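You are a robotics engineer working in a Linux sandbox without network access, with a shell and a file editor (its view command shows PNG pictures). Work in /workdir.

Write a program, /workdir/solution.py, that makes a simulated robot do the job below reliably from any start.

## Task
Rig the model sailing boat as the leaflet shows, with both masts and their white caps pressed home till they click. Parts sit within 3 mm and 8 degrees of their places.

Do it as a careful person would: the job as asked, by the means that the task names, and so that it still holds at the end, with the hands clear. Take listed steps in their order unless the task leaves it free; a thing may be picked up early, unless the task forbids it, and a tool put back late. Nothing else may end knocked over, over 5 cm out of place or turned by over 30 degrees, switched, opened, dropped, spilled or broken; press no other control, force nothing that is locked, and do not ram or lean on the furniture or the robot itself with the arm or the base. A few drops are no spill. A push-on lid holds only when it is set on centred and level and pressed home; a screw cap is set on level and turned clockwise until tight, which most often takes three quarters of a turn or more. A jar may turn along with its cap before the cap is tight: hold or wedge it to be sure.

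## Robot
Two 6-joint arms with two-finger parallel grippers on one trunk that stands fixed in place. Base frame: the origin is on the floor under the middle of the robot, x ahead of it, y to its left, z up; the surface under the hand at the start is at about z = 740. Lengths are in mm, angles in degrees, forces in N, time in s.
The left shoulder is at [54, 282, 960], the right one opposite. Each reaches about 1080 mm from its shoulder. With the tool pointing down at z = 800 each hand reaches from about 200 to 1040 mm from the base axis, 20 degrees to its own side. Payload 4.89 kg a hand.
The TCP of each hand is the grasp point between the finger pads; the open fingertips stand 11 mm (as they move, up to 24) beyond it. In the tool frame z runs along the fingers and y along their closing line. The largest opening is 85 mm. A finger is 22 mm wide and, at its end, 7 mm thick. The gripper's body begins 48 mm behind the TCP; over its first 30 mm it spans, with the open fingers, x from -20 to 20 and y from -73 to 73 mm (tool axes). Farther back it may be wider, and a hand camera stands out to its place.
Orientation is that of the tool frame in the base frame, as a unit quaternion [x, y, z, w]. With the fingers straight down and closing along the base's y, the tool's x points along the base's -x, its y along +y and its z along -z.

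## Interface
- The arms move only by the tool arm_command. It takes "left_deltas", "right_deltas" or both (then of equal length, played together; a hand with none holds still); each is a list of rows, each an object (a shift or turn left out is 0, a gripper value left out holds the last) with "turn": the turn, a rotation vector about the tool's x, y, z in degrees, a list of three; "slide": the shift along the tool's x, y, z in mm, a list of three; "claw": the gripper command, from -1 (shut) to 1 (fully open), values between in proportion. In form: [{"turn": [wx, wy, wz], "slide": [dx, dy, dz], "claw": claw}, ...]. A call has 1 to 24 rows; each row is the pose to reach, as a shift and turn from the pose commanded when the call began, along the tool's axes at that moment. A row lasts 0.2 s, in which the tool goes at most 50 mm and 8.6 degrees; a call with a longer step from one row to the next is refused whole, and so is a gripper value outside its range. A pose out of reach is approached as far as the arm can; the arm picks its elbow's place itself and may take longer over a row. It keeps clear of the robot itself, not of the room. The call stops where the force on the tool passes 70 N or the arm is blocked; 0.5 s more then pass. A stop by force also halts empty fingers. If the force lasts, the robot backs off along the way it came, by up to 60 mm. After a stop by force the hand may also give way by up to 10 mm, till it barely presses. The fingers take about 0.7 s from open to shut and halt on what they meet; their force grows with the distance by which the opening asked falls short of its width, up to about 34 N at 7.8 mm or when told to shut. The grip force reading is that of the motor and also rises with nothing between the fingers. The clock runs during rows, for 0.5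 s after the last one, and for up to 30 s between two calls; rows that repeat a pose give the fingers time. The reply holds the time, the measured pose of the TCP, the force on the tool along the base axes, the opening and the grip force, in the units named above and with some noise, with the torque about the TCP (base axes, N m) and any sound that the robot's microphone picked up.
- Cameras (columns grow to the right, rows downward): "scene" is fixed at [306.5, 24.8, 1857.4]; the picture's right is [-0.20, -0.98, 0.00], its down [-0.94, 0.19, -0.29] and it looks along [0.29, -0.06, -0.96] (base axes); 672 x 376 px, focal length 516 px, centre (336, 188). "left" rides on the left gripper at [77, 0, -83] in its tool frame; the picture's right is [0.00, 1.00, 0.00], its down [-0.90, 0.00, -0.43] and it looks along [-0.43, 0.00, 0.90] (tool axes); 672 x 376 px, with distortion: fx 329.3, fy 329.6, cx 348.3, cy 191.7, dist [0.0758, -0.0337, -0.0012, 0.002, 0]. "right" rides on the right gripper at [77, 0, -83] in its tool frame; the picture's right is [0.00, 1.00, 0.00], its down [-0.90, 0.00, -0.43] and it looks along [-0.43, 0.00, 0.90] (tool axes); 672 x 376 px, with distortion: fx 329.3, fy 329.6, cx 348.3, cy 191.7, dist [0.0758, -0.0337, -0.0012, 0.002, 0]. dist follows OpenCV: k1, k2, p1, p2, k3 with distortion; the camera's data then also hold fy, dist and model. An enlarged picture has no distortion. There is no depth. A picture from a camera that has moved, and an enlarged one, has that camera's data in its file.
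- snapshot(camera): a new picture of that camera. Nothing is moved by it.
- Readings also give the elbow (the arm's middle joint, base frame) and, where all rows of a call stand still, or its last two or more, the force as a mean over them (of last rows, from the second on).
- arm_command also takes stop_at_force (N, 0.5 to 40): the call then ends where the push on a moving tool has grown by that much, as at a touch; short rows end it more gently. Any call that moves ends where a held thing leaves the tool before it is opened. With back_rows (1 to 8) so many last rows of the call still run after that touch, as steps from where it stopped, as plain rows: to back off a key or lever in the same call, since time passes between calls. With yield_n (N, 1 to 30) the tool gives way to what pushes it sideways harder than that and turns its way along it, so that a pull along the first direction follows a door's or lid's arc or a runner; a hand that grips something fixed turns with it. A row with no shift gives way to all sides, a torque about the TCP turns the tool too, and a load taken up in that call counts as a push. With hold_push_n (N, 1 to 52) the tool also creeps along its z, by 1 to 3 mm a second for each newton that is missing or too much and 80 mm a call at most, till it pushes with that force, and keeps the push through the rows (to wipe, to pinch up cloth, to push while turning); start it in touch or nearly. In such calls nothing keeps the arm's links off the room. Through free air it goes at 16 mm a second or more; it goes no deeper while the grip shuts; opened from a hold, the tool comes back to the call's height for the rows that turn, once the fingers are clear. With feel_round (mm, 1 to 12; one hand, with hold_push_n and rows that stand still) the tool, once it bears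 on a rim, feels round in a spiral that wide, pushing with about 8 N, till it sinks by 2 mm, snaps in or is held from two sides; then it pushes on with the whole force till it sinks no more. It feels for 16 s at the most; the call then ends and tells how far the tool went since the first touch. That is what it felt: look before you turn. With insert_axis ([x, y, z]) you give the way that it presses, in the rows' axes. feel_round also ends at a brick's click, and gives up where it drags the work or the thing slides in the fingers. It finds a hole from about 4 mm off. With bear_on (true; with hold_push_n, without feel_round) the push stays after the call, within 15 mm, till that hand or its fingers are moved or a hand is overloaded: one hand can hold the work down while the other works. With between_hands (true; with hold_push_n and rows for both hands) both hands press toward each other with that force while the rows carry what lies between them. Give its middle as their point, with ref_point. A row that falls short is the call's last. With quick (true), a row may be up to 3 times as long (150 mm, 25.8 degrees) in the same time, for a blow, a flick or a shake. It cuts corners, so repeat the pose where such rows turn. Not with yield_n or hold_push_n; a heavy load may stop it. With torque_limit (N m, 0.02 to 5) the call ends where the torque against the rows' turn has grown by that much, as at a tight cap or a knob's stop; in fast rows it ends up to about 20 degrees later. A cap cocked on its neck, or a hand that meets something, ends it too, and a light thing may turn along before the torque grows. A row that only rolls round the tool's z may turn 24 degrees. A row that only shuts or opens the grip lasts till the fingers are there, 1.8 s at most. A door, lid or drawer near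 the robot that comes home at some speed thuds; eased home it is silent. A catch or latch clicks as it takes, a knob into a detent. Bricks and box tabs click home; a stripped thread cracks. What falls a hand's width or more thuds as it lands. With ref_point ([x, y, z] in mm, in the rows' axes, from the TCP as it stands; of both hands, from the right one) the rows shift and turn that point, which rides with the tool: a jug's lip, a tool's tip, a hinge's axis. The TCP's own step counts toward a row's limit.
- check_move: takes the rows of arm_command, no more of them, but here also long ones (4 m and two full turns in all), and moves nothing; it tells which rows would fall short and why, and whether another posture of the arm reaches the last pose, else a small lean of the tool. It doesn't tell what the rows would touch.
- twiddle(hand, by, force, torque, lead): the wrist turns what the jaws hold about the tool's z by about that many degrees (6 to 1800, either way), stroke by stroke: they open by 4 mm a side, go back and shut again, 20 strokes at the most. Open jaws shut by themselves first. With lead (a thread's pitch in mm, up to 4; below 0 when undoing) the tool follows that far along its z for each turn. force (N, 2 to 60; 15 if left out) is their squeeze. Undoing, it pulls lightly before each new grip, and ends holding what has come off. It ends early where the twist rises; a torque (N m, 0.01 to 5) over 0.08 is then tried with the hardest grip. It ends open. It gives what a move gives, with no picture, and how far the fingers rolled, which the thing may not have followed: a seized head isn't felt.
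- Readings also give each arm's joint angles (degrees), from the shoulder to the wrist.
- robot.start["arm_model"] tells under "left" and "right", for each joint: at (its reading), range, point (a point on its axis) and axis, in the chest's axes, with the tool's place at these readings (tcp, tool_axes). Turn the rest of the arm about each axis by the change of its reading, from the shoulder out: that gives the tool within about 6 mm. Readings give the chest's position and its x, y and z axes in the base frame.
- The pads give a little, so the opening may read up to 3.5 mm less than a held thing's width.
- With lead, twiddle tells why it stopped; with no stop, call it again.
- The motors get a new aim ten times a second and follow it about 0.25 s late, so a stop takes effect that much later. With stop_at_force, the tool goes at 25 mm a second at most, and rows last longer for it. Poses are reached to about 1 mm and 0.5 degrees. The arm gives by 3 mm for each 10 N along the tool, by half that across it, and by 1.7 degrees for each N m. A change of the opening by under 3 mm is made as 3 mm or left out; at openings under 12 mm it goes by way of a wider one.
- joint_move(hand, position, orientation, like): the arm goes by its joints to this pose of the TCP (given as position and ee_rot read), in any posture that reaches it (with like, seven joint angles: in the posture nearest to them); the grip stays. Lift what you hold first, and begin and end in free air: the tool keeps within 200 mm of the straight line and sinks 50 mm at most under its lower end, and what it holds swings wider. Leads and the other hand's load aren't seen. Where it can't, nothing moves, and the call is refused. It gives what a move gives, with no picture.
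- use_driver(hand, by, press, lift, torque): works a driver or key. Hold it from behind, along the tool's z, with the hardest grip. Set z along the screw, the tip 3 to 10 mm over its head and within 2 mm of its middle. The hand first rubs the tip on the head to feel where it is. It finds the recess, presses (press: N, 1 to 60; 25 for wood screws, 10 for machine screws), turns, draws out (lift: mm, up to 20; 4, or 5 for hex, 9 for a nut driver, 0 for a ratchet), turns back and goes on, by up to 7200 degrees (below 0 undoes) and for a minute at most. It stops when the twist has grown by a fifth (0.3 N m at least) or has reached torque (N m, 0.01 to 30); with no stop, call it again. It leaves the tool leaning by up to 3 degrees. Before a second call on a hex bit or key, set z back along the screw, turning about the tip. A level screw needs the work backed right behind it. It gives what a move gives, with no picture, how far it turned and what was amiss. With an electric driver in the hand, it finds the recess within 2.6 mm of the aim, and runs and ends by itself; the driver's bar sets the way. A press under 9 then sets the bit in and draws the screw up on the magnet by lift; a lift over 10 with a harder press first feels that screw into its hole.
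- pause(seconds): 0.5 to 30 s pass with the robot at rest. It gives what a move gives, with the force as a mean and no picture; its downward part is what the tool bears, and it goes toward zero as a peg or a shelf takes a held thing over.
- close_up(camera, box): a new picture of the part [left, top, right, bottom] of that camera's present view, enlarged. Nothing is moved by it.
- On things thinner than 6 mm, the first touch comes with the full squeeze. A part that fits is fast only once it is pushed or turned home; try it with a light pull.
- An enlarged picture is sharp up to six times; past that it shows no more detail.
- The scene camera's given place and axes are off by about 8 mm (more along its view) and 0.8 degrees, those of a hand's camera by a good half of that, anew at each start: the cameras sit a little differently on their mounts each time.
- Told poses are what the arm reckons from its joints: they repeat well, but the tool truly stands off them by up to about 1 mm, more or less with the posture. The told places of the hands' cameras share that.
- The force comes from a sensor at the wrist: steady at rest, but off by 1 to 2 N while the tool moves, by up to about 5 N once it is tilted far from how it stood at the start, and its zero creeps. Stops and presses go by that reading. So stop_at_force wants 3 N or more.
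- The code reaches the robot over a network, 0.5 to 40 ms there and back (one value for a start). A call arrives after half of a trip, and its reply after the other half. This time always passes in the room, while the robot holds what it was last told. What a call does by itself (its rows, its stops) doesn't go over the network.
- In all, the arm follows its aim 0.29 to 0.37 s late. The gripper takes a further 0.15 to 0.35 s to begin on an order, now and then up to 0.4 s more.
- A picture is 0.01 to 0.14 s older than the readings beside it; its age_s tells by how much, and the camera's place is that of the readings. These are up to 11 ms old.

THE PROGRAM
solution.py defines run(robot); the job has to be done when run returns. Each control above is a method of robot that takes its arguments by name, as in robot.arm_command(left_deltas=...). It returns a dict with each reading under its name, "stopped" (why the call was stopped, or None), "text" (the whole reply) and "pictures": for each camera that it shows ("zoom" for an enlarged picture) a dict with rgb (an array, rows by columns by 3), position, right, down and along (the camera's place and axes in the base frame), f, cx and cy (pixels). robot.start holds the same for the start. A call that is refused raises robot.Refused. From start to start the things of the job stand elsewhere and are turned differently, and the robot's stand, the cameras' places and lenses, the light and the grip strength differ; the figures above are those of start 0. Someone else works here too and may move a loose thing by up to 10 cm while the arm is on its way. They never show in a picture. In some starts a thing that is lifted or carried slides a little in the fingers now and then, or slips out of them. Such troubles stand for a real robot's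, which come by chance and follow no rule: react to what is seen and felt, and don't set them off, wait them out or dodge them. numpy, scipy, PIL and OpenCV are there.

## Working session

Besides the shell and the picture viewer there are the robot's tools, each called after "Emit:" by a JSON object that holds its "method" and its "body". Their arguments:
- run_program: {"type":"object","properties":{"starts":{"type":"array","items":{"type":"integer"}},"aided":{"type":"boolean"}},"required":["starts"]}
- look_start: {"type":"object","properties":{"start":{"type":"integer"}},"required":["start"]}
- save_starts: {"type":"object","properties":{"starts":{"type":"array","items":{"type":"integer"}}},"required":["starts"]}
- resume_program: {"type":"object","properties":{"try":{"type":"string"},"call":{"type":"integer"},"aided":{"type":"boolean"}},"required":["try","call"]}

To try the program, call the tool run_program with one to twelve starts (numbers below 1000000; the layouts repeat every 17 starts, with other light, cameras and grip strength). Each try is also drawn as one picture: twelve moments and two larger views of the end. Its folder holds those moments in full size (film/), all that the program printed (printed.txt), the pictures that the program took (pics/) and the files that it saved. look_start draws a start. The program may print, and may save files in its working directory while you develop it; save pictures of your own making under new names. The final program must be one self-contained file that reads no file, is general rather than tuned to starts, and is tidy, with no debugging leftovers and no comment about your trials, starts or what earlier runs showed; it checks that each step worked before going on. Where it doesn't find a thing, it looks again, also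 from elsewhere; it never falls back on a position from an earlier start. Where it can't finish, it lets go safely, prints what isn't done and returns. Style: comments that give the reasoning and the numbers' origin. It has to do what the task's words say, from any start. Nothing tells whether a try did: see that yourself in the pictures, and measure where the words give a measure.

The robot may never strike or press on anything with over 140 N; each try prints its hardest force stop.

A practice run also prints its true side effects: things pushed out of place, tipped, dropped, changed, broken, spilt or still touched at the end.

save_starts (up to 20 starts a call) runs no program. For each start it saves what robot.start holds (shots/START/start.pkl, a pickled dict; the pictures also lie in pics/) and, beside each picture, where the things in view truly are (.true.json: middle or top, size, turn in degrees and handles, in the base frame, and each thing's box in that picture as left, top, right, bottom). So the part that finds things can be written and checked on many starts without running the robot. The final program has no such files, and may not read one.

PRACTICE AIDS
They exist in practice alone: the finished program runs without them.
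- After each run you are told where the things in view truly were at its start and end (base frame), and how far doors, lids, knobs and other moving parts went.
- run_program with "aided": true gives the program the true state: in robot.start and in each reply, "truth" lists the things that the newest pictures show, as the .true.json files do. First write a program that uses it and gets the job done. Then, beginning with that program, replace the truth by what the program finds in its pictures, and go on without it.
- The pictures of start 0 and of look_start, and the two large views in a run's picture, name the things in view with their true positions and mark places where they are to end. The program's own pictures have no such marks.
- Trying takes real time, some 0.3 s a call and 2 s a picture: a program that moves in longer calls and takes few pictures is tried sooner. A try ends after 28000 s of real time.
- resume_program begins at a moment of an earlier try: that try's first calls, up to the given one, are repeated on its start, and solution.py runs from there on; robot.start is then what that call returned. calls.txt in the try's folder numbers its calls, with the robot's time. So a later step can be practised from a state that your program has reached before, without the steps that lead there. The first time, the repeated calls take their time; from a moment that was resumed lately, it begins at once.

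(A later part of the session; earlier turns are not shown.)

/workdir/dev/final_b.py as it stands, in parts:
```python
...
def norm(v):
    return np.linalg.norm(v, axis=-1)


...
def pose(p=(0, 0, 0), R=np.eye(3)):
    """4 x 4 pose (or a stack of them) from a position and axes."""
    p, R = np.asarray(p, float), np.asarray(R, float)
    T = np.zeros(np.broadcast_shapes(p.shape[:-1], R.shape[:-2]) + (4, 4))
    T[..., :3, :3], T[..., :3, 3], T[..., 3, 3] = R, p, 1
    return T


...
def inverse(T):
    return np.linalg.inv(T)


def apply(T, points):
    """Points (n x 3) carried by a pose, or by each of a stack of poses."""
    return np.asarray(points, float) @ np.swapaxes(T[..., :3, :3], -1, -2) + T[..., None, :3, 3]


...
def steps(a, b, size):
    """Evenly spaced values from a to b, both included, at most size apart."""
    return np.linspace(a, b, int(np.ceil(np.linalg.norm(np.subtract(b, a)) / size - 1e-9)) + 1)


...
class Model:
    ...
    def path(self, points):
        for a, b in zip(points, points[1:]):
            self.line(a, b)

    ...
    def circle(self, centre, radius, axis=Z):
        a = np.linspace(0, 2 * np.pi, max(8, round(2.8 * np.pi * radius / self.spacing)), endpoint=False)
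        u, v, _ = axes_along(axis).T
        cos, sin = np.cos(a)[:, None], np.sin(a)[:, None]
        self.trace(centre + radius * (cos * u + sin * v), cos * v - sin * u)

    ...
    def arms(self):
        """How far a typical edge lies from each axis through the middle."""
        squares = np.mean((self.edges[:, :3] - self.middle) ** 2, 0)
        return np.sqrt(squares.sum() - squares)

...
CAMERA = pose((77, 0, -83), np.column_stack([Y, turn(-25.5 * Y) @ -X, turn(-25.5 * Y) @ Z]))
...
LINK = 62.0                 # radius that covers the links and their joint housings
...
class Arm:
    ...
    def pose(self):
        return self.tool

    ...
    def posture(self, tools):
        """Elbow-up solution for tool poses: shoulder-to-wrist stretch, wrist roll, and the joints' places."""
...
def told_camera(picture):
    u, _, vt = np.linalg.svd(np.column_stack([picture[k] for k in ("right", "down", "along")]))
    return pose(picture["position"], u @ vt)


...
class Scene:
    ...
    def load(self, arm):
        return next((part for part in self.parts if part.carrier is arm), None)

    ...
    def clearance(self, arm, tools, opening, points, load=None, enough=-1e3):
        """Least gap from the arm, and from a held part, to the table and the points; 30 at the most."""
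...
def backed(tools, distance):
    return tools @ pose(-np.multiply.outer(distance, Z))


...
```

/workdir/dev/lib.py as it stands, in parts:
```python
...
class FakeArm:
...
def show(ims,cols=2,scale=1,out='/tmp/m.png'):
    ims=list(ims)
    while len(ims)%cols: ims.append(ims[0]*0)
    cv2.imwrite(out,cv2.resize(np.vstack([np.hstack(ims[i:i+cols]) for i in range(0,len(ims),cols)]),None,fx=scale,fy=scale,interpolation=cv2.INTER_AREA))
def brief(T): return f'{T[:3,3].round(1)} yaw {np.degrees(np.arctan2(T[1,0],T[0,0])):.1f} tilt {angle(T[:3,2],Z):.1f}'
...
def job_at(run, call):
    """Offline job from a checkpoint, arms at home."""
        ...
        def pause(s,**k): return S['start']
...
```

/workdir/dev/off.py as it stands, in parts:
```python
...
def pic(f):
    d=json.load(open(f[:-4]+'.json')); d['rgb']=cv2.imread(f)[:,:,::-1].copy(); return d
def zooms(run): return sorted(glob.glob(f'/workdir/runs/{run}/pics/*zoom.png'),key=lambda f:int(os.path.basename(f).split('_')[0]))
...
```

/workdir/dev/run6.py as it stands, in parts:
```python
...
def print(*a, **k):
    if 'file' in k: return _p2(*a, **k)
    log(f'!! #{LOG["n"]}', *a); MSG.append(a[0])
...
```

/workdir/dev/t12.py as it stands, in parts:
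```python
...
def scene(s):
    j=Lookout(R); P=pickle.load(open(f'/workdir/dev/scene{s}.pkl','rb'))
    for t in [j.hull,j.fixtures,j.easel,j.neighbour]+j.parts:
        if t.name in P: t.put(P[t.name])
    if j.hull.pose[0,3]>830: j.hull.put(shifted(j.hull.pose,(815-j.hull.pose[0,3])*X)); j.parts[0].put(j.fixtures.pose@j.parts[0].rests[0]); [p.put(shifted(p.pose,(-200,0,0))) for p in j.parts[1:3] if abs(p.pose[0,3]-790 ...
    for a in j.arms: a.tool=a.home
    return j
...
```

View /workdir/runs/047_start122/film.png

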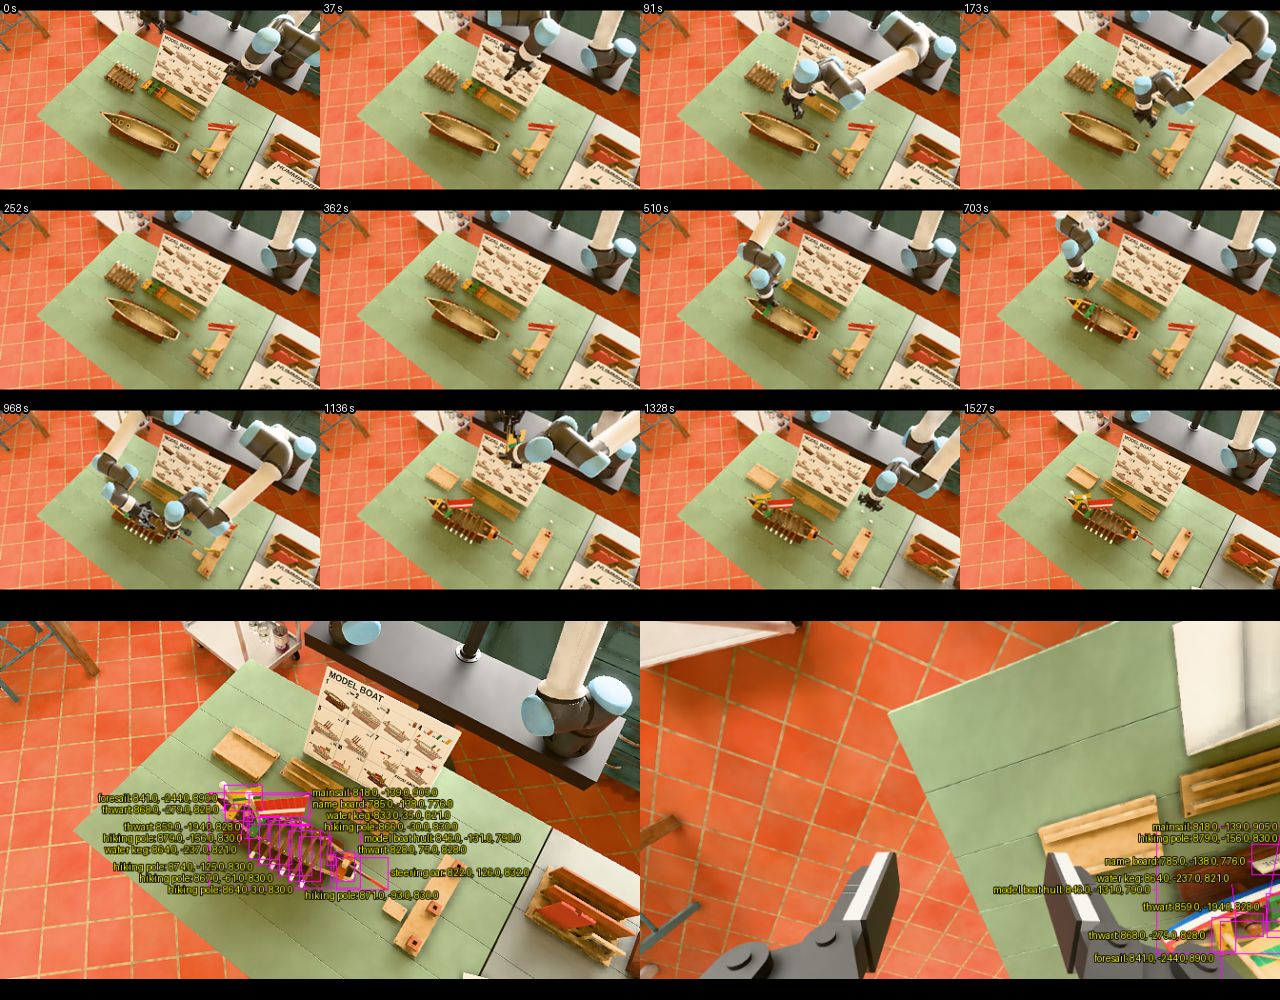

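```bash
cd /workdir; sed -n '/^def neighbour_model/,/^def /p' src/b_models.py; grep -n "^TABLE_X\|^TABLE_Y" src/*.py; ls runs/047_start122/film; for d in runs/037_start88 runs/034_start71 runs/039_start20; do grep "plan.*cap\|cand.*cap v[3-9][0-9]-[0-9]* *\[" $d/log.txt | cut -c1-190 | head -6; done
```

```text
def neighbour_model():
    """The next table adjoins the mast holder's end, with its own easel and toy; it is left alone."""
    m = Model(14)
    m.box((-130, -654, 140), (860, 100, 280), edges=None)
    return m


def keg_model():
src/b_models.py:261:TABLE_X, TABLE_Y = (-560, 300), (-588, 620)
00_0s.png
01_37s.png
02_91s.png
03_173s.png
04_252s.png
05_362s.png
06_510s.png
07_703s.png
08_968s.png
09_1136s.png
10_1328s.png
11_1527s.png
  cand mainsail's cap v36-37  [0.81] [790.8 438.7 739.1] yaw 15.8 tilt 0.0 0.5s
  cand foresail's cap v38-39  [0.91 0.91] [553.4 314.8 740. ] yaw -161.0 tilt 0.0 0.5s
 plan mainsail's cap cost 66 4s left pt [0. 0. 8.] w18 c4 tilt 30 stage [728.3  88.6 740. ] yaw -144.9 tilt 0.0 
 plan mainsail's cap cost 64 4s left pt [0. 0. 8.] w18 c1 tilt 15 stage [521.7 242.3 740. ] yaw -8.3 tilt 0.0 
 plan mainsail's cap cost 23 3s right pt [0. 0. 8.] w18 c1 tilt 15  right pt [0. 0. 8.] w18 c1 tilt 15
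 plan mainsail's cap cost 78 4s left pt [0. 0. 8.] w18 c1 tilt 20 stage [538.3 235.8 749. ] yaw 144.5 tilt 90.0 
  cand mainsail's cap v38-39  [0.8  0.79 0.79] [789.5 438.8 740. ] yaw -133.9 tilt 0.0 0.6s
  cand foresail's cap v40-41  [0.91] [552.2 315.5 740. ] yaw 19.4 tilt 0.0 0.5s
 plan mainsail's cap cost 77 5s left pt [0. 0. 8.] w18 c4 tilt 60  left pt [0. 0. 8.] w18 c4 tilt 59
 plan mainsail's cap cost 48 5s left pt [0.  0.  9.2] w18 c9 tilt 0 stage [548.7 248.2 749. ] yaw -1.5 tilt 90.0 
 plan mainsail's cap cost 58 3s left pt [0. 0. 8.] w18 c4 tilt 30  left pt [0. 0. 8.] w18 c4 tilt 60
 plan foresail's cap cost 5 0s right pt [0. 0. 8.] w18 c1 tilt 15  right pt [0. 0. 8.] w18 c1 tilt 15
  cand mainsail's cap v36-37  [0.81 0.81] [789.1 438.2 740.1] yaw 82.3 tilt 0.0 0.4s
  cand foresail's cap v38-39  [0.82 0.82] [551.  315.6 740. ] yaw -121.4 tilt 0.0 0.3s
 plan mainsail's cap cost 70 6s left pt [0. 0. 8.] w18 c4 tilt 60  left pt [0. 0. 8.] w18 c4 tilt 60
 plan foresail's cap cost 4 0s right pt [0. 0. 8.] w18 c1 tilt 15  right pt [0. 0. 8.] w18 c1 tilt 15
```

```bash
cd /workdir/dev && cat > t.py <<'EOF'
from off import *
T={int(l.split()[0]):(float(l.split()[1]),l.split(' s ',1)[1].strip()) for l in open('/workdir/runs/047_start122/calls.txt')}
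out=[]
for f in sorted(glob.glob('/workdir/runs/047_start122/pics/*.png'),key=lambda f:int(os.path.basename(f).split('_')[0])):
    n=int(os.path.basename(f).split('_')[0])
    if n in T and 1170<T[n][0]<1330:
        d=json.load(open(f[:-4]+'.json')); tool=told_camera(d)@inverse(CAMERA)
        print(os.path.basename(f),T[n][0],tool[:3,3].round(),tool[:3,2].round(1)) if tool[1,3]>250 else None
print([(n,T[n][0]) for n in T if 1170<T[n][0]<1330 and T[n][1]!='arm_command' and T[n][1]!='close_up'])
EOF
python3 t.py; grep -v " s arm_command$\| s close_up$" ../runs/047_start122/calls.txt | head -5
```

```text
614_zoom.png 1312.7 [791. 422. 827.] [-0.   0.3 -1. ]
[(567, 1201.2), (569, 1206.3)]
536 1141.8 s pause
567 1201.2 s pause
569 1206.3 s pause
725 1521.1 s pause
726 1522.1 s pause
```

```bash
cd /workdir/dev && cat > t.py <<'EOF'
from off import *
T={int(l.split()[0]):(float(l.split()[1]),l.split(' s ',1)[1].strip()) for l in open('/workdir/runs/047_start122/calls.txt')}
cu=[n for n in T if T[n][1]=='close_up']; fs=zooms('047_start122'); print(len(cu),len(fs),len(T),os.path.basename(fs[-1]))
for k,(n,f) in enumerate(zip(cu,fs)):
    d=json.load(open(f[:-4]+'.json')); tool=told_camera(d)@inverse(CAMERA)
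    if 1150<T[n][0]<1340 and tool[1,3]>150: print(k,os.path.basename(f),n,T[n][0],tool[:3,3].round(),tool[:3,2].round(1),np.round(d['position']))
with contextlib.redirect_stdout(io.StringIO()): j=job_at('037s88',int([l for l in open('/workdir/runs/037_start88/log.txt') if l.startswith('== stock')][0].split('call ')[1].split()[0]))
print(brief(j.fixtures.pose))
EOF
python3 t.py; ls ../runs/047_start122/pics | grep -v zoom | tail -3
```

```text
278 278 727 780_zoom.png
217 614_zoom.png 563 1194.1 [791. 422. 827.] [-0.   0.3 -1. ] [805. 327. 887.]
232 656_zoom.png 603 1280.9 [819. 412. 852.] [-0.2  0.2 -1. ] [771. 435. 952.]
233 658_zoom.png 605 1283.5 [780. 403. 854.] [ 0.2  0.3 -0.9] [689. 377. 916.]
234 660_zoom.png 607 1294.4 [775. 405. 820.] [ 0.2  0.5 -0.9] [731. 306. 853.]
235 667_zoom.png 614 1312.7 [522. 245. 799.] [ 0.  -0.5 -0.9] [516. 353. 832.]
236 673_zoom.png 620 1323.5 [518. 234. 858.] [-0. -0. -1.] [559. 301. 939.]
237 676_zoom.png 622 1327.9 [532. 242. 858.] [ 0. -0. -1.] [454. 242. 940.]
[636.8 -74.8 740.8] yaw 180.0 tilt 0.3
000_right.png
000_scene.json
000_scene.png
```

```bash
cd /workdir && sed -n '556,572p;598,612p' runs/047_start122/calls.txt | tr '\n' ';' | sed 's/ s arm_command/a/g; s/ s close_up/c/g'; cat > solution.py <<'EOF'
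def run(robot):
    r = robot.pause(seconds=0.5)
    print(r['left_position'], r['left_ee_rot'], r['left_joint angles'], r['left_elbow'], r['left_contact_force'], r['left_opening'])
    robot.snapshot(camera='scene'); robot.snapshot(camera='left')
EOF
```

```text
556 1173.5a;557 1175.6a;558 1175.6c;559 1175.6c;560 1185.3a;561 1191.2a;562 1194.1a;563 1194.1c;564 1195.7a;565 1196.7a;566 1200.2a;567 1201.2 s pause;568 1205.3a;569 1206.3 s pause;570 1211.5a;571 1216.3a;572 1216.3c;598 1269.8c;599 1271.3a;600 1271.3c;601 1275.8a;602 1280.9a;603 1280.9c;604 1283.5a;605 1283.5c;606 1294.4a;607 1294.4c;608 1296.0a;609 1299.5a;610 1301.2a;611 1303.8a;612 1309.2a;
```

Emit:
{"method": "resume_program", "body": {"try": "047_start122", "call": 565}}

```text
start 122: the program ran to its end; ended at 1198 s after 3 calls; force stops 0; side effects: wfeeder leaflet is still touched; picture: runs/048_start122/film.png
truly, at the start (base frame, mm): model boat hull middle [916.0, -91.0, 790.0], turned -79.0 degrees; hiking pole middle [685.0, -508.0, 763.0], turned 93.0 degrees; hiking pole middle [684.0, -468.0, 763.0], turned 90.0 degrees; hiking pole middle [684.0, -436.0, 763.0], turned 90.0 degrees; hiking pole middle [684.0, -404.0, 763.0], turned 90.0 degrees; hiking pole middle [684.0, -372.0, 763.0], turned 90.0 degrees; hiking pole middle [684.0, -340.0, 763.0], turned 90.0 degrees; thwart middle [637.0, -239.0, 761.0], turned 88.0 degrees; thwart middle [635.0, -195.0, 761.0], turned 90.0 degrees; thwart middle [633.0, -133.0, 761.0], turned 89.0 degrees; water keg middle [769.0, 146.0, 758.0], turned 6.0 degrees; water keg middle [733.0, -294.0, 758.0], turned -23.0 degrees; name board middle [635.0, 65.0, 764.0], turned 90.0 degrees; steering oar middle [880.0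, 284.0, 782.0], turned 90.0 degrees; mainsail middle [667.0, 273.0, 851.0], turned 90.0 degrees; foresail middle [794.0, 295.0, 837.0], turned 90.0 degrees
truly, at the end (base frame, mm): model boat hull middle [846.0, -131.0, 790.0], turned -83.0 degrees; hiking pole middle [864.0, 3.0, 830.0], turned -83.0 degrees; hiking pole middle [866.0, -30.0, 830.0], turned -84.0 degrees; hiking pole middle [879.0, -156.0, 830.0], turned -84.0 degrees; hiking pole middle [867.0, -61.0, 830.0], turned -83.0 degrees; hiking pole middle [871.0, -93.0, 830.0], turned -83.0 degrees; hiking pole middle [874.0, -125.0, 830.0], turned -83.0 degrees; thwart middle [868.0, -279.0, 828.0], turned -83.0 degrees; thwart middle [859.0, -194.0, 828.0], turned 96.0 degrees; thwart middle [828.0, 75.0, 828.0], turned -83.0 degrees; water keg middle [833.0, 35.0, 821.0], turned -88.0 degrees; water keg middle [864.0, -237.0, 821.0], turned 7.0 degrees; name board middle [785.0, -138.0, 776.0], turned -83.0 degrees; steering oar middle [822.0, 126.0, 832.0], turned -83.0 degrees; mainsail middle [818.0, -139.0, 905.0], turned -85.0 degrees; foresail middle [841.0, -244.0, 890.0], turned -83.0 degrees
[790.6, 429.7, 797.3] [0.752, -0.646, -0.1, -0.085] [-6.4, 46.3, 0.0, 78.2, 123.8, 105.0, 92.4] [366.0, 447.0, 1253.9] [-0.7, 0.2, 1.1] 27.5
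```

View /workdir/runs/048_start122/film.png

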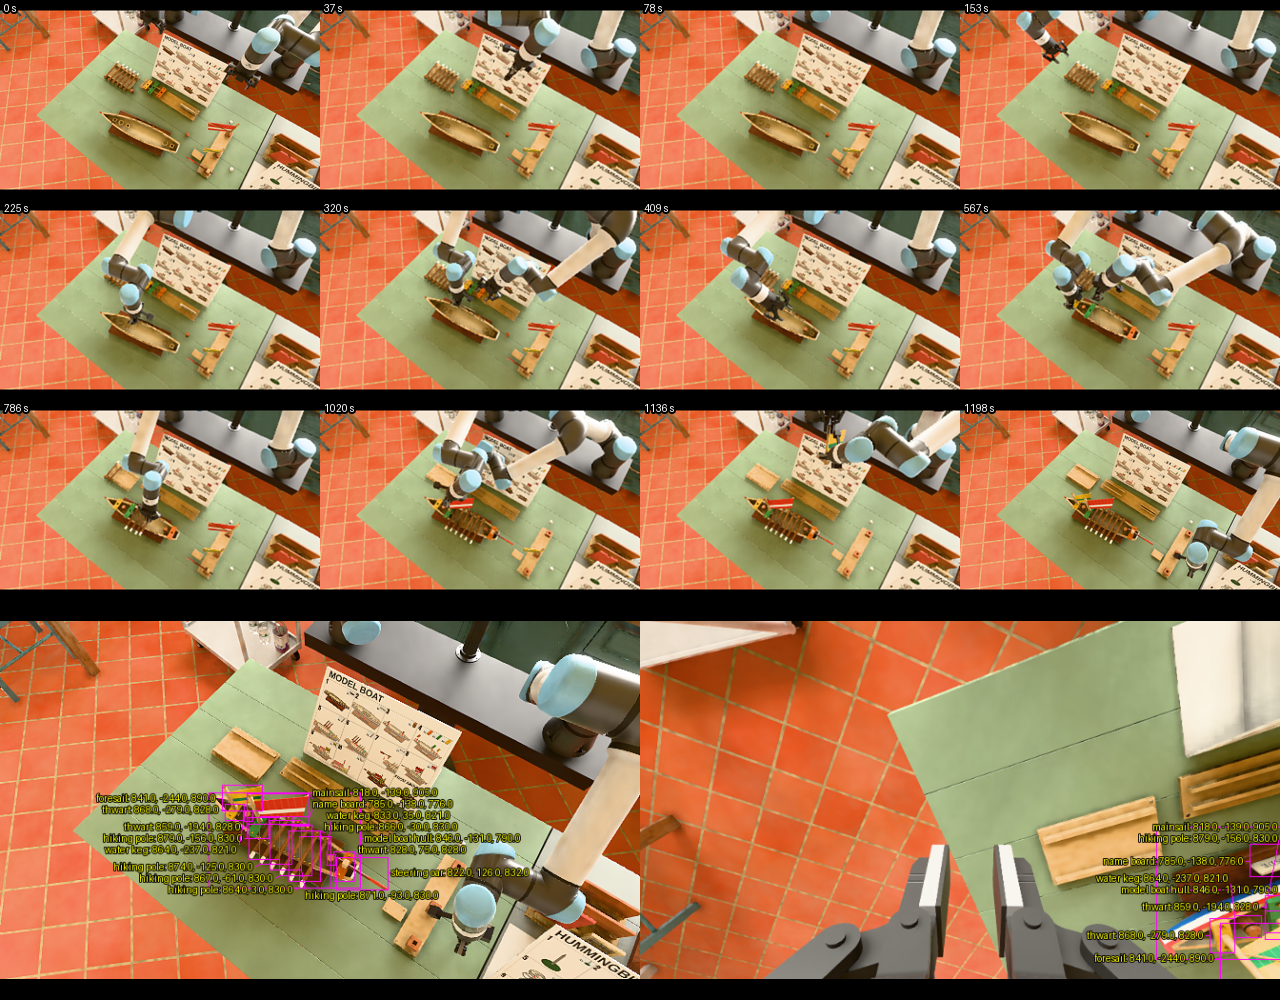

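```bash
cd /workdir && cp dev/final_b.py solution.py; sed -n '/^def gripper_model/,$p' src/b_models.py; sed -n '/^def easel_model/,/^def neigh/p' src/b_models.py; grep -n "^SHEET_X" src/*.py
```

```text
def gripper_model(opening):
    """The gripper in its tool axes; the two pads come first."""
    m = Model(6)
    h, tip = opening / 2, fingertip(opening)
    for s in (1, -1):
        m.box((0, s * (h + 3.3), tip - 18.75), (22, 6.6, 37.5), edges=None)
    for s in (1, -1):
        m.box((0, s * (h + 10), tip - 24), (15, 7, 36), edges=None)
        m.box((0, s * (h + 8), tip - 47), (27, 14, 16), edges=None)
        m.link((0, s * (h + 13), tip - 43), (0, s * (h + 26), tip - 50.5), 27, 8)
        knuckle = (0, s * (56 + 0.1 * opening), -62 - 0.33 * opening)
        m.link((0, s * (h + 21), tip - 52), knuckle, 27, 20)
        m.link((0, s * (h + 8), tip - 54), (0, s * 13, -80), 38, 14)
        m.link((0, s * 20, -84), np.add(knuckle, (0, 6 * s, -2)), 20, 20)
    m.box((0, 0, -60), (40, 52, 24), edges=None)
    m.box((0, 0, -86), (40, 82, 32), edges=None)
    m.rod(-99 * Z, -290 * Z, 39, outline=False)
    m.box((-45, 0, -102), (26, 30, 42), edges=None)             # cable plug
    m.box((83, 0, -100), (46, 38, 42), edges=None)              # camera, with room for its mount to vary
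    m.link((36, 0, -124), (70, 0, -108), 16, 14)
    return m
def easel_model():
    """The leaflet, an A3 sheet, leans back on a foot plate about opposite the tray; the fixtures' axes."""
    m = Model(8)
    sheet = pose((SHEET_X, 0, 4), turn(-60 * Y))
    m.path(apply(sheet, [(300, -210, 0), (0, -210, 0), (0, 210, 0), (300, 210, 0)]))
    m.box(apply(sheet, [(156, 0, -5)])[0], (312, 424, 10), sheet[:3, :3], None)
    m.box((175, 0, 3), (190, 420, 6), edges=None)
    m.paint("table", patch(steps(90, 210, 30), (-222, 222), [0]))
    return m


def neighbour_model():
src/b_models.py:260:SHEET_X = 77.0                          # the leaflet's lower edge
```

```bash
cd /workdir/dev && cat > t.py <<'EOF'
from off import *
with contextlib.redirect_stdout(io.StringIO()): j=job_at('037s88',int([l for l in open('/workdir/runs/037_start88/log.txt') if l.startswith('== stock')][0].split('call ')[1].split()[0]))
a=j.arms[0]; tool=pose([790.6, 429.7, 797.3],Rotation.from_quat([0.752, -0.646, -0.1, -0.085]).as_matrix())
nb=apply(j.neighbour.pose,j.neighbour.model.skin); print(nb.min(0),nb.max(0),len(nb))
for b in (30,0,-30):
    T=backed(tool,b); J=a.posture(T)[2]; print(J[2:].round().tolist(), j.clearance(a,T[None],28,nb), 'dense', min(norm(nb[:,None]-steps(p,q,5)).min() for p,q in itertools.pairwise(J))-LINK)
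print(a.posture(tool)[2][:3].round())
# scene pictures
fs=sorted(glob.glob('/workdir/runs/048_start122/pics/*scene.png')); print(fs)
ims=[]
for f in (fs[0],fs[-1]):
    d=pic(f); im=cv2.resize(d['rgb'][:,:,::-1],None,fx=4,fy=4,interpolation=cv2.INTER_CUBIC); C=told_camera(d)
    def pr(P):
        q=(np.atleast_2d(P)-C[:3,3])@C[:3,:3]; return (q[:,:2]/q[:,2:]*d['f']+(d['cx'],d['cy']))*4
    for u in pr(nb[(nb[:,2]>1018)|((nb[:,2]<742)&(nb[:,1]<532))]): cv2.circle(im,tuple(u.astype(int)),2,(255,0,255),-1)
    for u in pr(a.posture(tool)[2]): cv2.circle(im,tuple(u.astype(int)),6,(0,0,255),-1)
    ims.append(im[-640:,-900:])
show(ims,2,0.7)
EOF
python3 t.py
```

```text
[336.88 528.99 738.26] [1198.34  629.25 1022.82] 2030
[[355.0, 449.0, 1264.0], [689.0, 483.0, 1061.0], [702.0, 350.0, 1061.0], [802.0, 360.0, 1060.0]] 15.821296075991583 dense -0.31770327752179384
[[365.0, 454.0, 1254.0], [687.0, 489.0, 1032.0], [701.0, 357.0, 1032.0], [800.0, 367.0, 1031.0]] 0.16465306201438779 dense -20.328786382468124
[[376.0, 458.0, 1242.0], [684.0, 496.0, 1003.0], [700.0, 363.0, 1003.0], [799.0, 375.0, 1002.0]] -2.9846587962015576 dense -27.99905775273831
[[  75.  283.  960.]
 [ 380.  316. 1254.]
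 [ 365.  454. 1254.]]
['/workdir/runs/048_start122/pics/620_scene.png']
```

View /tmp/m.png

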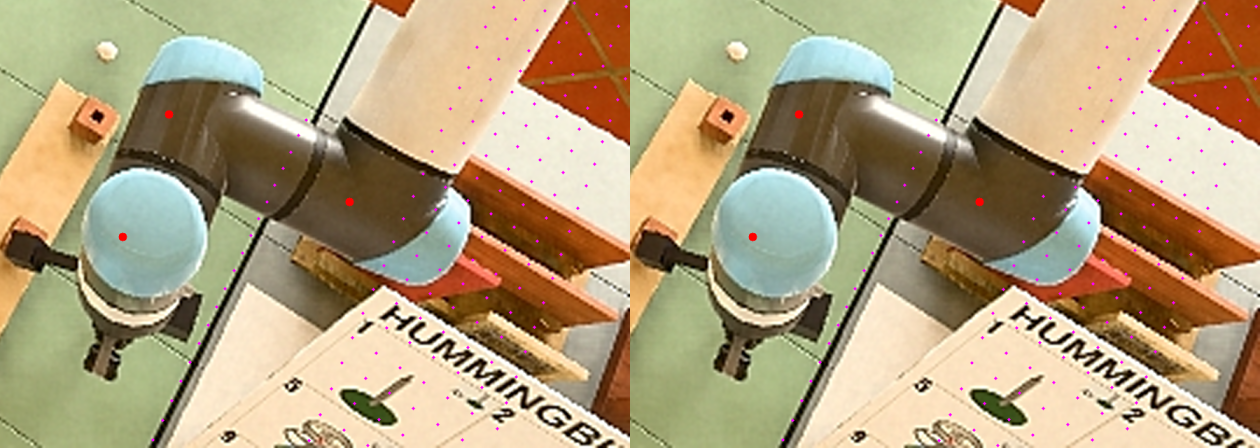

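```bash
cd /workdir; ls; ls src dev; md5sum solution.py; wc -l src/*.py; cat src/e_scene.py
```

```text
dev
mk.sh
pics
runs
shots
solution.py
src
start0
dev:
b.sh
ba.py
base0.py
cal.pkl
e.py
e1.py
e2.py
e3.py
e4.py
e5.py
e6.py
e7.py
e8.py
e9.py
eng0.py
final_a.py
final_b.py
hull.pkl
lg.sh
lib.py
lint.py
log.py
log_handling.txt
mast.pkl
mh.py
mm.py
mont.py
mp.py
off.py
old_handling.txt
ortho.py
q.py
q2.py
rs.sh
run1.py
run2.py
run3.py
run5.py
run6.py
scene0.pkl
scene1.pkl
scene10.pkl
scene11.pkl
scene12.pkl
scene14.pkl
scene2.pkl
scene3.pkl
scene4.pkl
scene5.pkl
scene7.pkl
scene8.pkl
sub.py
survey0.py
survey1.py
survey2.py
t.py
t1.py
t10.py
t11.py
t12.py
t13.py
t14.py
t15.py
t16.py
t2.py
t3.py
t4.py
t5.py
t6.py
t7.py
t8.py
t9.py
top.py
v.py

src:
a_geometry.py
b_models.py
c_vision.py
d_arm.py
e_scene.py
f_looking.py
g_planning.py
h_handling.py
i_job.py
f92d66e424e22d34ea1527b8085f98b5  solution.py
   121 src/a_geometry.py
   456 src/b_models.py
   373 src/c_vision.py
   159 src/d_arm.py
   288 src/e_scene.py
   320 src/f_looking.py
   290 src/g_planning.py
   256 src/h_handling.py
   313 src/i_job.py
  2576 total


# ---------------------------------------------------------------------------- the things on the table

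class Thing:
    """A model and its pose, which is kept relative to whatever carries it."""

    def __init__(self, name, model):
        self.name, self.model = name, model
        self.offset = self.carrier = None
        self.doubtful = True            # it has to be looked for before it is touched

    @property
    def pose(self):
        return self.offset if self.carrier is None else self.carrier.pose @ self.offset

    @property
    def middle(self):
        return apply(self.pose, self.model.middle[None])[0]

    def put(self, T, carrier=None):
        self.carrier, self.offset = carrier, T if carrier is None else inverse(carrier.pose) @ T


Grip = collections.namedtuple("Grip", "tool point width cost")


def grips_at(points, closings, width, bites, cost=0.0, asides=(0,)):
    """Every way, 15 degrees apart, to pinch at the points.

    bite is how far the fingertips go past the point, aside how far it lies off the pads' middle line.
    """
    for point, closing, bite, aside, around in itertools.product(points, closings, bites, asides, range(0, 360, 15)):
        z = turn(around * closing) @ axes_along(closing)[:, 0]
        R = np.column_stack([np.cross(closing, z), closing, z])
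        yield Grip(pose(point + R @ (aside, 0, bite - fingertip(width)), R), np.array(point, float), width,
                   cost + 0.3 * (max(bites) - bite))


class Part(Thing):
    """A part of the kit.

    It belongs at goal in the frame of its base and is let go at one of its landings from there.  It first meets
    its seat entry above that, at its points mating.  twins are its symmetries and rests its places
    in the fixtures.  A part with a crown can be pushed home by that point; one that clicks has to be.
    """

    def __init__(self, name, model, base, goal, entry, mating, grips, twins=(np.eye(3),), rests=(),
                 landings=(np.eye(4),), crown=None, clicks=False, lies_flat=False, slotted=False):
        super().__init__(name, model)
        self.base, self.goal, self.entry, self.mating = base, goal, entry, np.array(mating, float)
        self.grips, self.twins, self.rests = list(grips), pose(R=twins), rests
        self.floors = {0, PLATE_TOP} | {round(apply(rest, model.skin)[:, 2].min()) for rest in rests}
        self.landings = np.vstack([landing @ (self.twins if len(twins) <= 4 else self.twins[::5]) for landing in landings])
        self.crown, self.clicks, self.lies_flat, self.slotted = crown, clicks, lies_flat, slotted
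        self.grip = self.gripped = None         # the grip it is held by, and its pose in the hand just after
        self.setbacks = 0                       # troubles since it was gripped
        self.misses = 0                         # attempts in a row to grip it
        self.moves = 0                          # how often it was put down on the table
        self.clicked = self.done = False
        self.tries = 0
        self.failures = collections.Counter()   # by the point gripped

    @property
    def held(self):
        return isinstance(self.carrier, Arm)

    @property
    def ready(self):
        """Is all in place that is to carry it?"""
        return all(base.done for base in self.bases()[1:])

    def seat(self):
        return (self.base.pose if self.ready else self.base.seat()) @ self.goal

    def bases(self):
        """What the part is to rest on, from the hull up."""
        return (self.base.bases() if isinstance(self.base, Part) else []) + [self.base]

    def near_seat(self, T):
        return self.ready and norm(T[:3, 3] - self.seat()[:3, 3]) < 9

    def twin(self, T):
        """Of the poses in which it would look as it does at T, the one that is turned least from its own."""
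        poses = T @ self.twins
        return poses[turned(poses, self.pose).argmin()]

    def nearest_seat(self):
        return self.twin(self.seat())

    def note(self, T):
        """Take it to be at T; if that is its seat, it rides there, in the one of its symmetries that the goal names."""
        self.put(T)
        self.doubtful = False
        if self.ready and self.sits():
            off = twist_of(inverse(self.seat()) @ T @ inverse(self.nearest_seat()) @ self.seat())
            self.put(self.seat() @ nudge(off * ((1, 1, 0, 0, 0, 1) if self.lies_flat else 1)), self.base)

    def sits(self, lenience=1):
        """Is it in its place?  The task allows 3 mm and 8 degrees; the rest is left for errors of measuring."""
        seat = self.nearest_seat()
        return (not self.held and norm(self.pose[:3, 3] - seat[:3, 3]) < 2.4 * lenience
                and norm(apply(self.pose, self.mating) - apply(seat, self.mating)).max() < 3.5 * lenience
                and turned(seat, self.pose) < 6.5 * lenience)

    def started(self):
        """Is it far enough into its seat to be pushed home?"""
        seat = self.nearest_seat()
        off = (apply(self.pose, self.mating) - apply(seat, self.mating)).mean(0)
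        return self.crown is not None and norm(off[:2]) < 4.5 and off[2] < 9.5 and angle(self.pose[:3, 2], Z) < 15

    def perched(self):
        """Is one end of it down in its slot, and the other up on the rim?"""
        _, asides, heights = (apply(inverse(self.seat()) @ self.pose, self.mating) - self.mating).T
        return (self.slotted and abs(asides).max() < 4 and heights.min() < 6.5 and 3 < np.ptp(heights) < 22
                and angle(self.pose[:3, 2], Z) < 15)

    def downhill(self):
        """The level direction from its higher end to its lower one."""
        low, high = sorted(apply(self.pose, self.mating), key=lambda end: end[2])
        return unit((low - high) * (1, 1, 0))


def kit_for(hull):
    """The parts in the leaflet's order."""
    half_turns, spins = turn([0 * Z, 180 * Z]), round_about(Z, 6)
    radial, corners = round_about(Z, 15)[:, :, 0], (-7, 7)

    # The slot is so close under the hull's side that the hand must lean outward by 6 degrees and hold
    # the board by its end, where the finger passes between two pins.  The board drops the last 2 mm.
    # Leaning by 10 it goes in less deep, but the hand may then slant toward the bow, which adds reach.
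    # The other grips are for a board that has dropped, and lies flat or leans on something.
    grips = [*grips_at(patch((-49, 49), [0], [14]), (Y, -Y), 6, (2.5,)),
             *grips_at(patch((0, -42, 42), [0], [0]), (Z, -Z), 32, (2,), 3),
             *grips_at([12 * Z, *patch((0, -44, 44), [0], [-12])], (Y, -Y), 6, (3,), 15)]
    landings = [pose((0, 0.4, drop - 16), turn(lean * X)) @ pose(16 * Z) for lean, drop in ((6, 2), (10, 4.5))]
    parts = [Part("name board", board_model(), hull, spot(0, SLOT_Y, SLOT_FLOOR + 16), 7, patch((-55, 55), [0], [-16]), grips,
                  half_turns, [spot(*BOARD_REST, PLATE_TOP + 16, -90)], landings, 16 * Z, slotted=True)]

    # What is round and lies on its side is stood up by a slanting hand, with the pads' corners.
    # If it has rolled against something, it is first fetched out by its ends.
    keg = keg_model()
    grips = [*grips_at([7 * Z, -7 * Z], radial, 22, (4, 8)), *grips_at([0 * Z], radial, 22, (5,), 4, corners + (0,)),
             *grips_at([0 * Z], (Z, -Z), 36, (0, 4), 8, corners + (0,))]
    for x, name in zip(RING_X, ("aft keg", "forward keg")):
        parts.append(Part(name, keg, hull, spot(x, 0, SOLE + 18), 71 - SOLE, [0 * Z], grips, np.vstack([spins, spins @ turn(180 * X)])))

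    thwarts = {}
    for colour, rest in zip(STATION, (64, 120, 176)):
        spread = PIN_SPREAD[colour]
        grips = [grip for y in (0, 10, -10, 20, -20, 29, -29) for grip in grips_at([y * Y], (X, -X), 26, (2.5, 5), abs(y) / 8)]
        grips += grips_at([0 * Z], (Y, -Y), 2 * spread + 16, (2.5, 5), 3) if spread < 31 else []
        grips += grips_at([spread * Y, -spread * Y], (Z, -Z), 6.8, (6,), 8)
        thwarts[colour] = Part(colour + " thwart", thwart_model(colour), hull, spot(STATION[colour], 0, GUNWALE + 3.5), 12,
                               [spread * Y, -spread * Y], grips, np.vstack([half_turns, half_turns @ turn(180 * X)]),
                               [spot(0, rest, RAIL_TOP + 3.4, -90)], lies_flat=True)
    parts += thwarts.values()

    pole = pole_model()
    grips = [grip for y in (25, 40, 55, 70, 110) for closing in round_about(Y, 15)[:, :, 0]
             for grip in grips_at([y * Y], [closing], 10.7, (4,), abs(y - 50) / 8 + 40 * abs(closing[0] * closing[2]))]
    grips += [*grips_at([0 * Z], radial, 18, (3,), 25), *grips_at([0 * Z], (Z, -Z), 11, (4,), 25)]
    for i, x in enumerate(POLE_X):
        parts.append(Part(f"pole {i + 1}", pole, hull, spot(x, -half_beam(x), GUNWALE + 5.5), 16, [0 * Y, 2 * half_beam(x) * Y],
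                          grips, turn([0 * Y, 180 * Y]), [spot(-118, 265 + 32 * k, RAIL_TOP + 5.5, -90) for k in range(6)]))

    # The oar goes in upright; its blade's weight then tips it within the play of its peg.
    foot, sag = [-PEG * Z], pose(R=turn(-3 * Y))
    grips = [*grips_at([24 * Z], (Y, -Y), 15.7, (6, 10)), *grips_at([9 * Z], (Y, -Y), 15.7, (5,), 4),
             *grips_at([(-50, 0, 10.7)], round_about(turn(-13 * Y) @ X, 30) @ Y, 8, (3,), 12),
             *grips_at([-16 * Z], (X, -X), PEG_WIDTH, (3,), 8)]
    parts.append(Part("steering oar", oar_model(), thwarts["orange"], spot(0, 0, 3.5) @ sag, PEG, foot, grips,
                      rests=[spot(*OAR_SOCKET, SOCKET_TOP, -90)], landings=[inverse(sag)]))

    # Only the masthead and the collar are free of the sail.
    masts = []
    for name, colour, thwart, socket in zip(("mainsail", "foresail"), MAST_TOP, ("green", "yellow"), MAST_SOCKETS):
        top = MAST_TOP[colour]
        grips = [*grips_at([(top - 13) * Z], radial, 12, (4, 10)), *grips_at([5.5 * Z], radial, 15, (4.5,)),
                 *grips_at([(top - 10) * Z], radial, 12, (3.3,), 30, corners), *grips_at([5.5 * Z], radial, 15, (4,), 30, corners)]
        masts.append(Part(name, mast_model(colour), thwarts[thwart], spot(0, 0, 3.5, SAIL_TURN), PEG, foot, grips,
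                          rests=[spot(*socket, SOCKET_TOP, SAIL_TURN - 90) @ pose(R=turn(2 * Y))], crown=(top + 10) * Z, clicks=True))

    cap = cap_model()
    grips = [*grips_at([8 * Z], radial, 18, (3, 5.5)), *grips_at([8 * Z], radial, 18, (4.5,), 4, corners),
             *grips_at([9.2 * Z], (Z, -Z), 18.4, (0, 4), 8, corners + (0,))]
    return parts + masts + [Part(mast.name + "'s cap", cap, mast, spot(0, 0, top), 10, [0 * Z], grips, spins, crown=18.4 * Z, clicks=True)
                            for mast, top in zip(masts, MAST_TOP.values())]


class Scene:
    """What is known of the table, and whether an arm can pass there."""

    def __init__(self, robot):
        self.robot = robot
        self.arms = [Arm(robot, "left"), Arm(robot, "right")]
        self.hull, self.fixtures = Thing("hull", hull_model()), Thing("fixtures", fixtures_model())
        self.easel, self.neighbour = Thing("easel", easel_model()), Thing("next table", neighbour_model())
        self.parts = kit_for(self.hull)

    def known(self, *but):
        things = [self.hull, self.fixtures, self.easel, self.neighbour] + self.parts
        return [thing for thing in things if thing.offset is not None and thing not in but]

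    def solids(self, *but):
        return sum((thing.model.solids.at(thing.pose) for thing in self.known(*but)), Solids())

    def skin(self, *but):
        return np.vstack([NOWHERE] + [apply(thing.pose, thing.model.skin) for thing in self.known(*but)])

    def other(self, arm):
        return self.arms[1 - self.arms.index(arm)]

    def load(self, arm):
        return next((part for part in self.parts if part.carrier is arm), None)

    def on_table(self, points, margin=0.0):
        """Which points lie over the table, and not over the easel, by a margin."""
        low, high = np.transpose([TABLE_X, TABLE_Y])
        q, (x, y, _) = apply(inverse(self.fixtures.pose), points)[:, :2], apply(inverse(self.easel.pose), points).T
        return ((q > low + margin) & (q < high - margin)).all(1) & ((x < SHEET_X + 5 - margin) | (abs(y) > 212 + margin))

    def obstacles(self, arm, *but):
        """Surface points of all that an arm must not touch, the other arm too."""
        other = self.other(arm)
        return np.vstack([self.skin(self.load(arm), *but), other.skin(other.tool, other.opening)])

    def clearance(self, arm, tools, opening, points, load=None, enough=-1e3):
        """Least gap from the arm, and from a held part, to the table and the points; 30 at the most."""
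        solids = gripper_model(round(opening)).solids + (load.model.solids.at(load.offset) if load else Solids())
        corners = solids.corners().reshape(-1, 3)
        low, high, least = corners.min(0) - 30, corners.max(0) + 30, 30.0
        sparse = points[points[:, 2] > TABLE + 30][::7]
        for tool, joints in zip(tools, arm.posture(tools)[2]):
            q = (points - tool[:3, 3]) @ tool[:3, :3]
            q = q[((q > low) & (q < high)).all(1)]
            least = min(least, apply(tool, corners)[:, 2].min() - TABLE, solids.gap(q, 30), joints[:, 2].min() - LINK - TABLE)
            for a, b in itertools.pairwise(joints):
                along = np.clip((sparse - a) @ (b - a) / np.sum((b - a) ** 2), 0, 1)
                least = min(least, norm(sparse - a - along[:, None] * (b - a)).min(initial=1e3) - LINK)
            if least < enough:
                break
        return least

    def route(self, arm, start, goal, opening):
        """Corners of a clear way to the goal: straight, else over the top, else round by the side."""
        load, points = self.load(arm), self.obstacles(arm)
        margin = min(22, self.clearance(arm, np.array([start, goal]), opening, points, load) - 1.5)
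        margin = max(margin, -2) if load else margin        # a load that is hooked under something must not be dragged
        spare = min(REACH - arm.posture(start)[0], 0) - 6

        def corner(T, height, inward):
            by = inward * unit((arm.base - T[:3, 3]) * (1, 1, 0))
            return shifted(T, by + max(0, height - T[2, 3]) * Z)

        def routes():
            yield [goal]
            for rise, inward in sorted(itertools.product(range(0, 330, 45), (0, 70, 150)), key=sum):
                height = min(start[2, 3], goal[2, 3]) + rise
                yield [corner(start, height, inward), corner(goal, height, inward), goal]
            for _ in range(150):
                a, b = (shifted(T, RANDOM.uniform((-120, -120, 0), (120, 120, 200))) for T in (start, goal))
                between = pose(RANDOM.uniform((400, -350, 950), (800, 350, 1200)), arm.between(a, b, 1e3, 40)[0, :3, :3])
                yield [a, between, b, goal] if RANDOM.random() < 0.5 else [a, b, goal]

        for corners in routes():
            tools = np.vstack([arm.between(a, b, 18) for a, b in itertools.pairwise([start] + corners)])
            if arm.reaches(tools, spare).all() and self.clearance(arm, tools, opening, points, load, margin) >= margin:
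                return corners
        if start is arm.home or goal is arm.home:
            raise Blocked(f"no clear way for the {arm.side} arm")
        return self.route(arm, start, arm.home, opening) + self.route(arm, arm.home, goal, opening)

    def travel(self, arm, goal, opening=None):
        """Move through free air, setting the fingers on the way unless they hold something."""
        loaded = self.load(arm) is not None
        corners = self.route(arm, arm.tool, goal, arm.opening if opening is None else max(opening, arm.opening))
        arm.move(*corners, step=30 if loaded else 45, opening=None if loaded else opening)

    def give_way(self, to):
        """Park the other arm; if this one bars its way, this one is parked first."""
        arm = self.other(to)
        if norm(arm.tool[:3, 3] - arm.home[:3, 3]) > 20 and not self.load(arm):
            try:
                self.travel(arm, arm.home)
            except Blocked:
                self.travel(to, to.home)
                self.travel(arm, arm.home)
```

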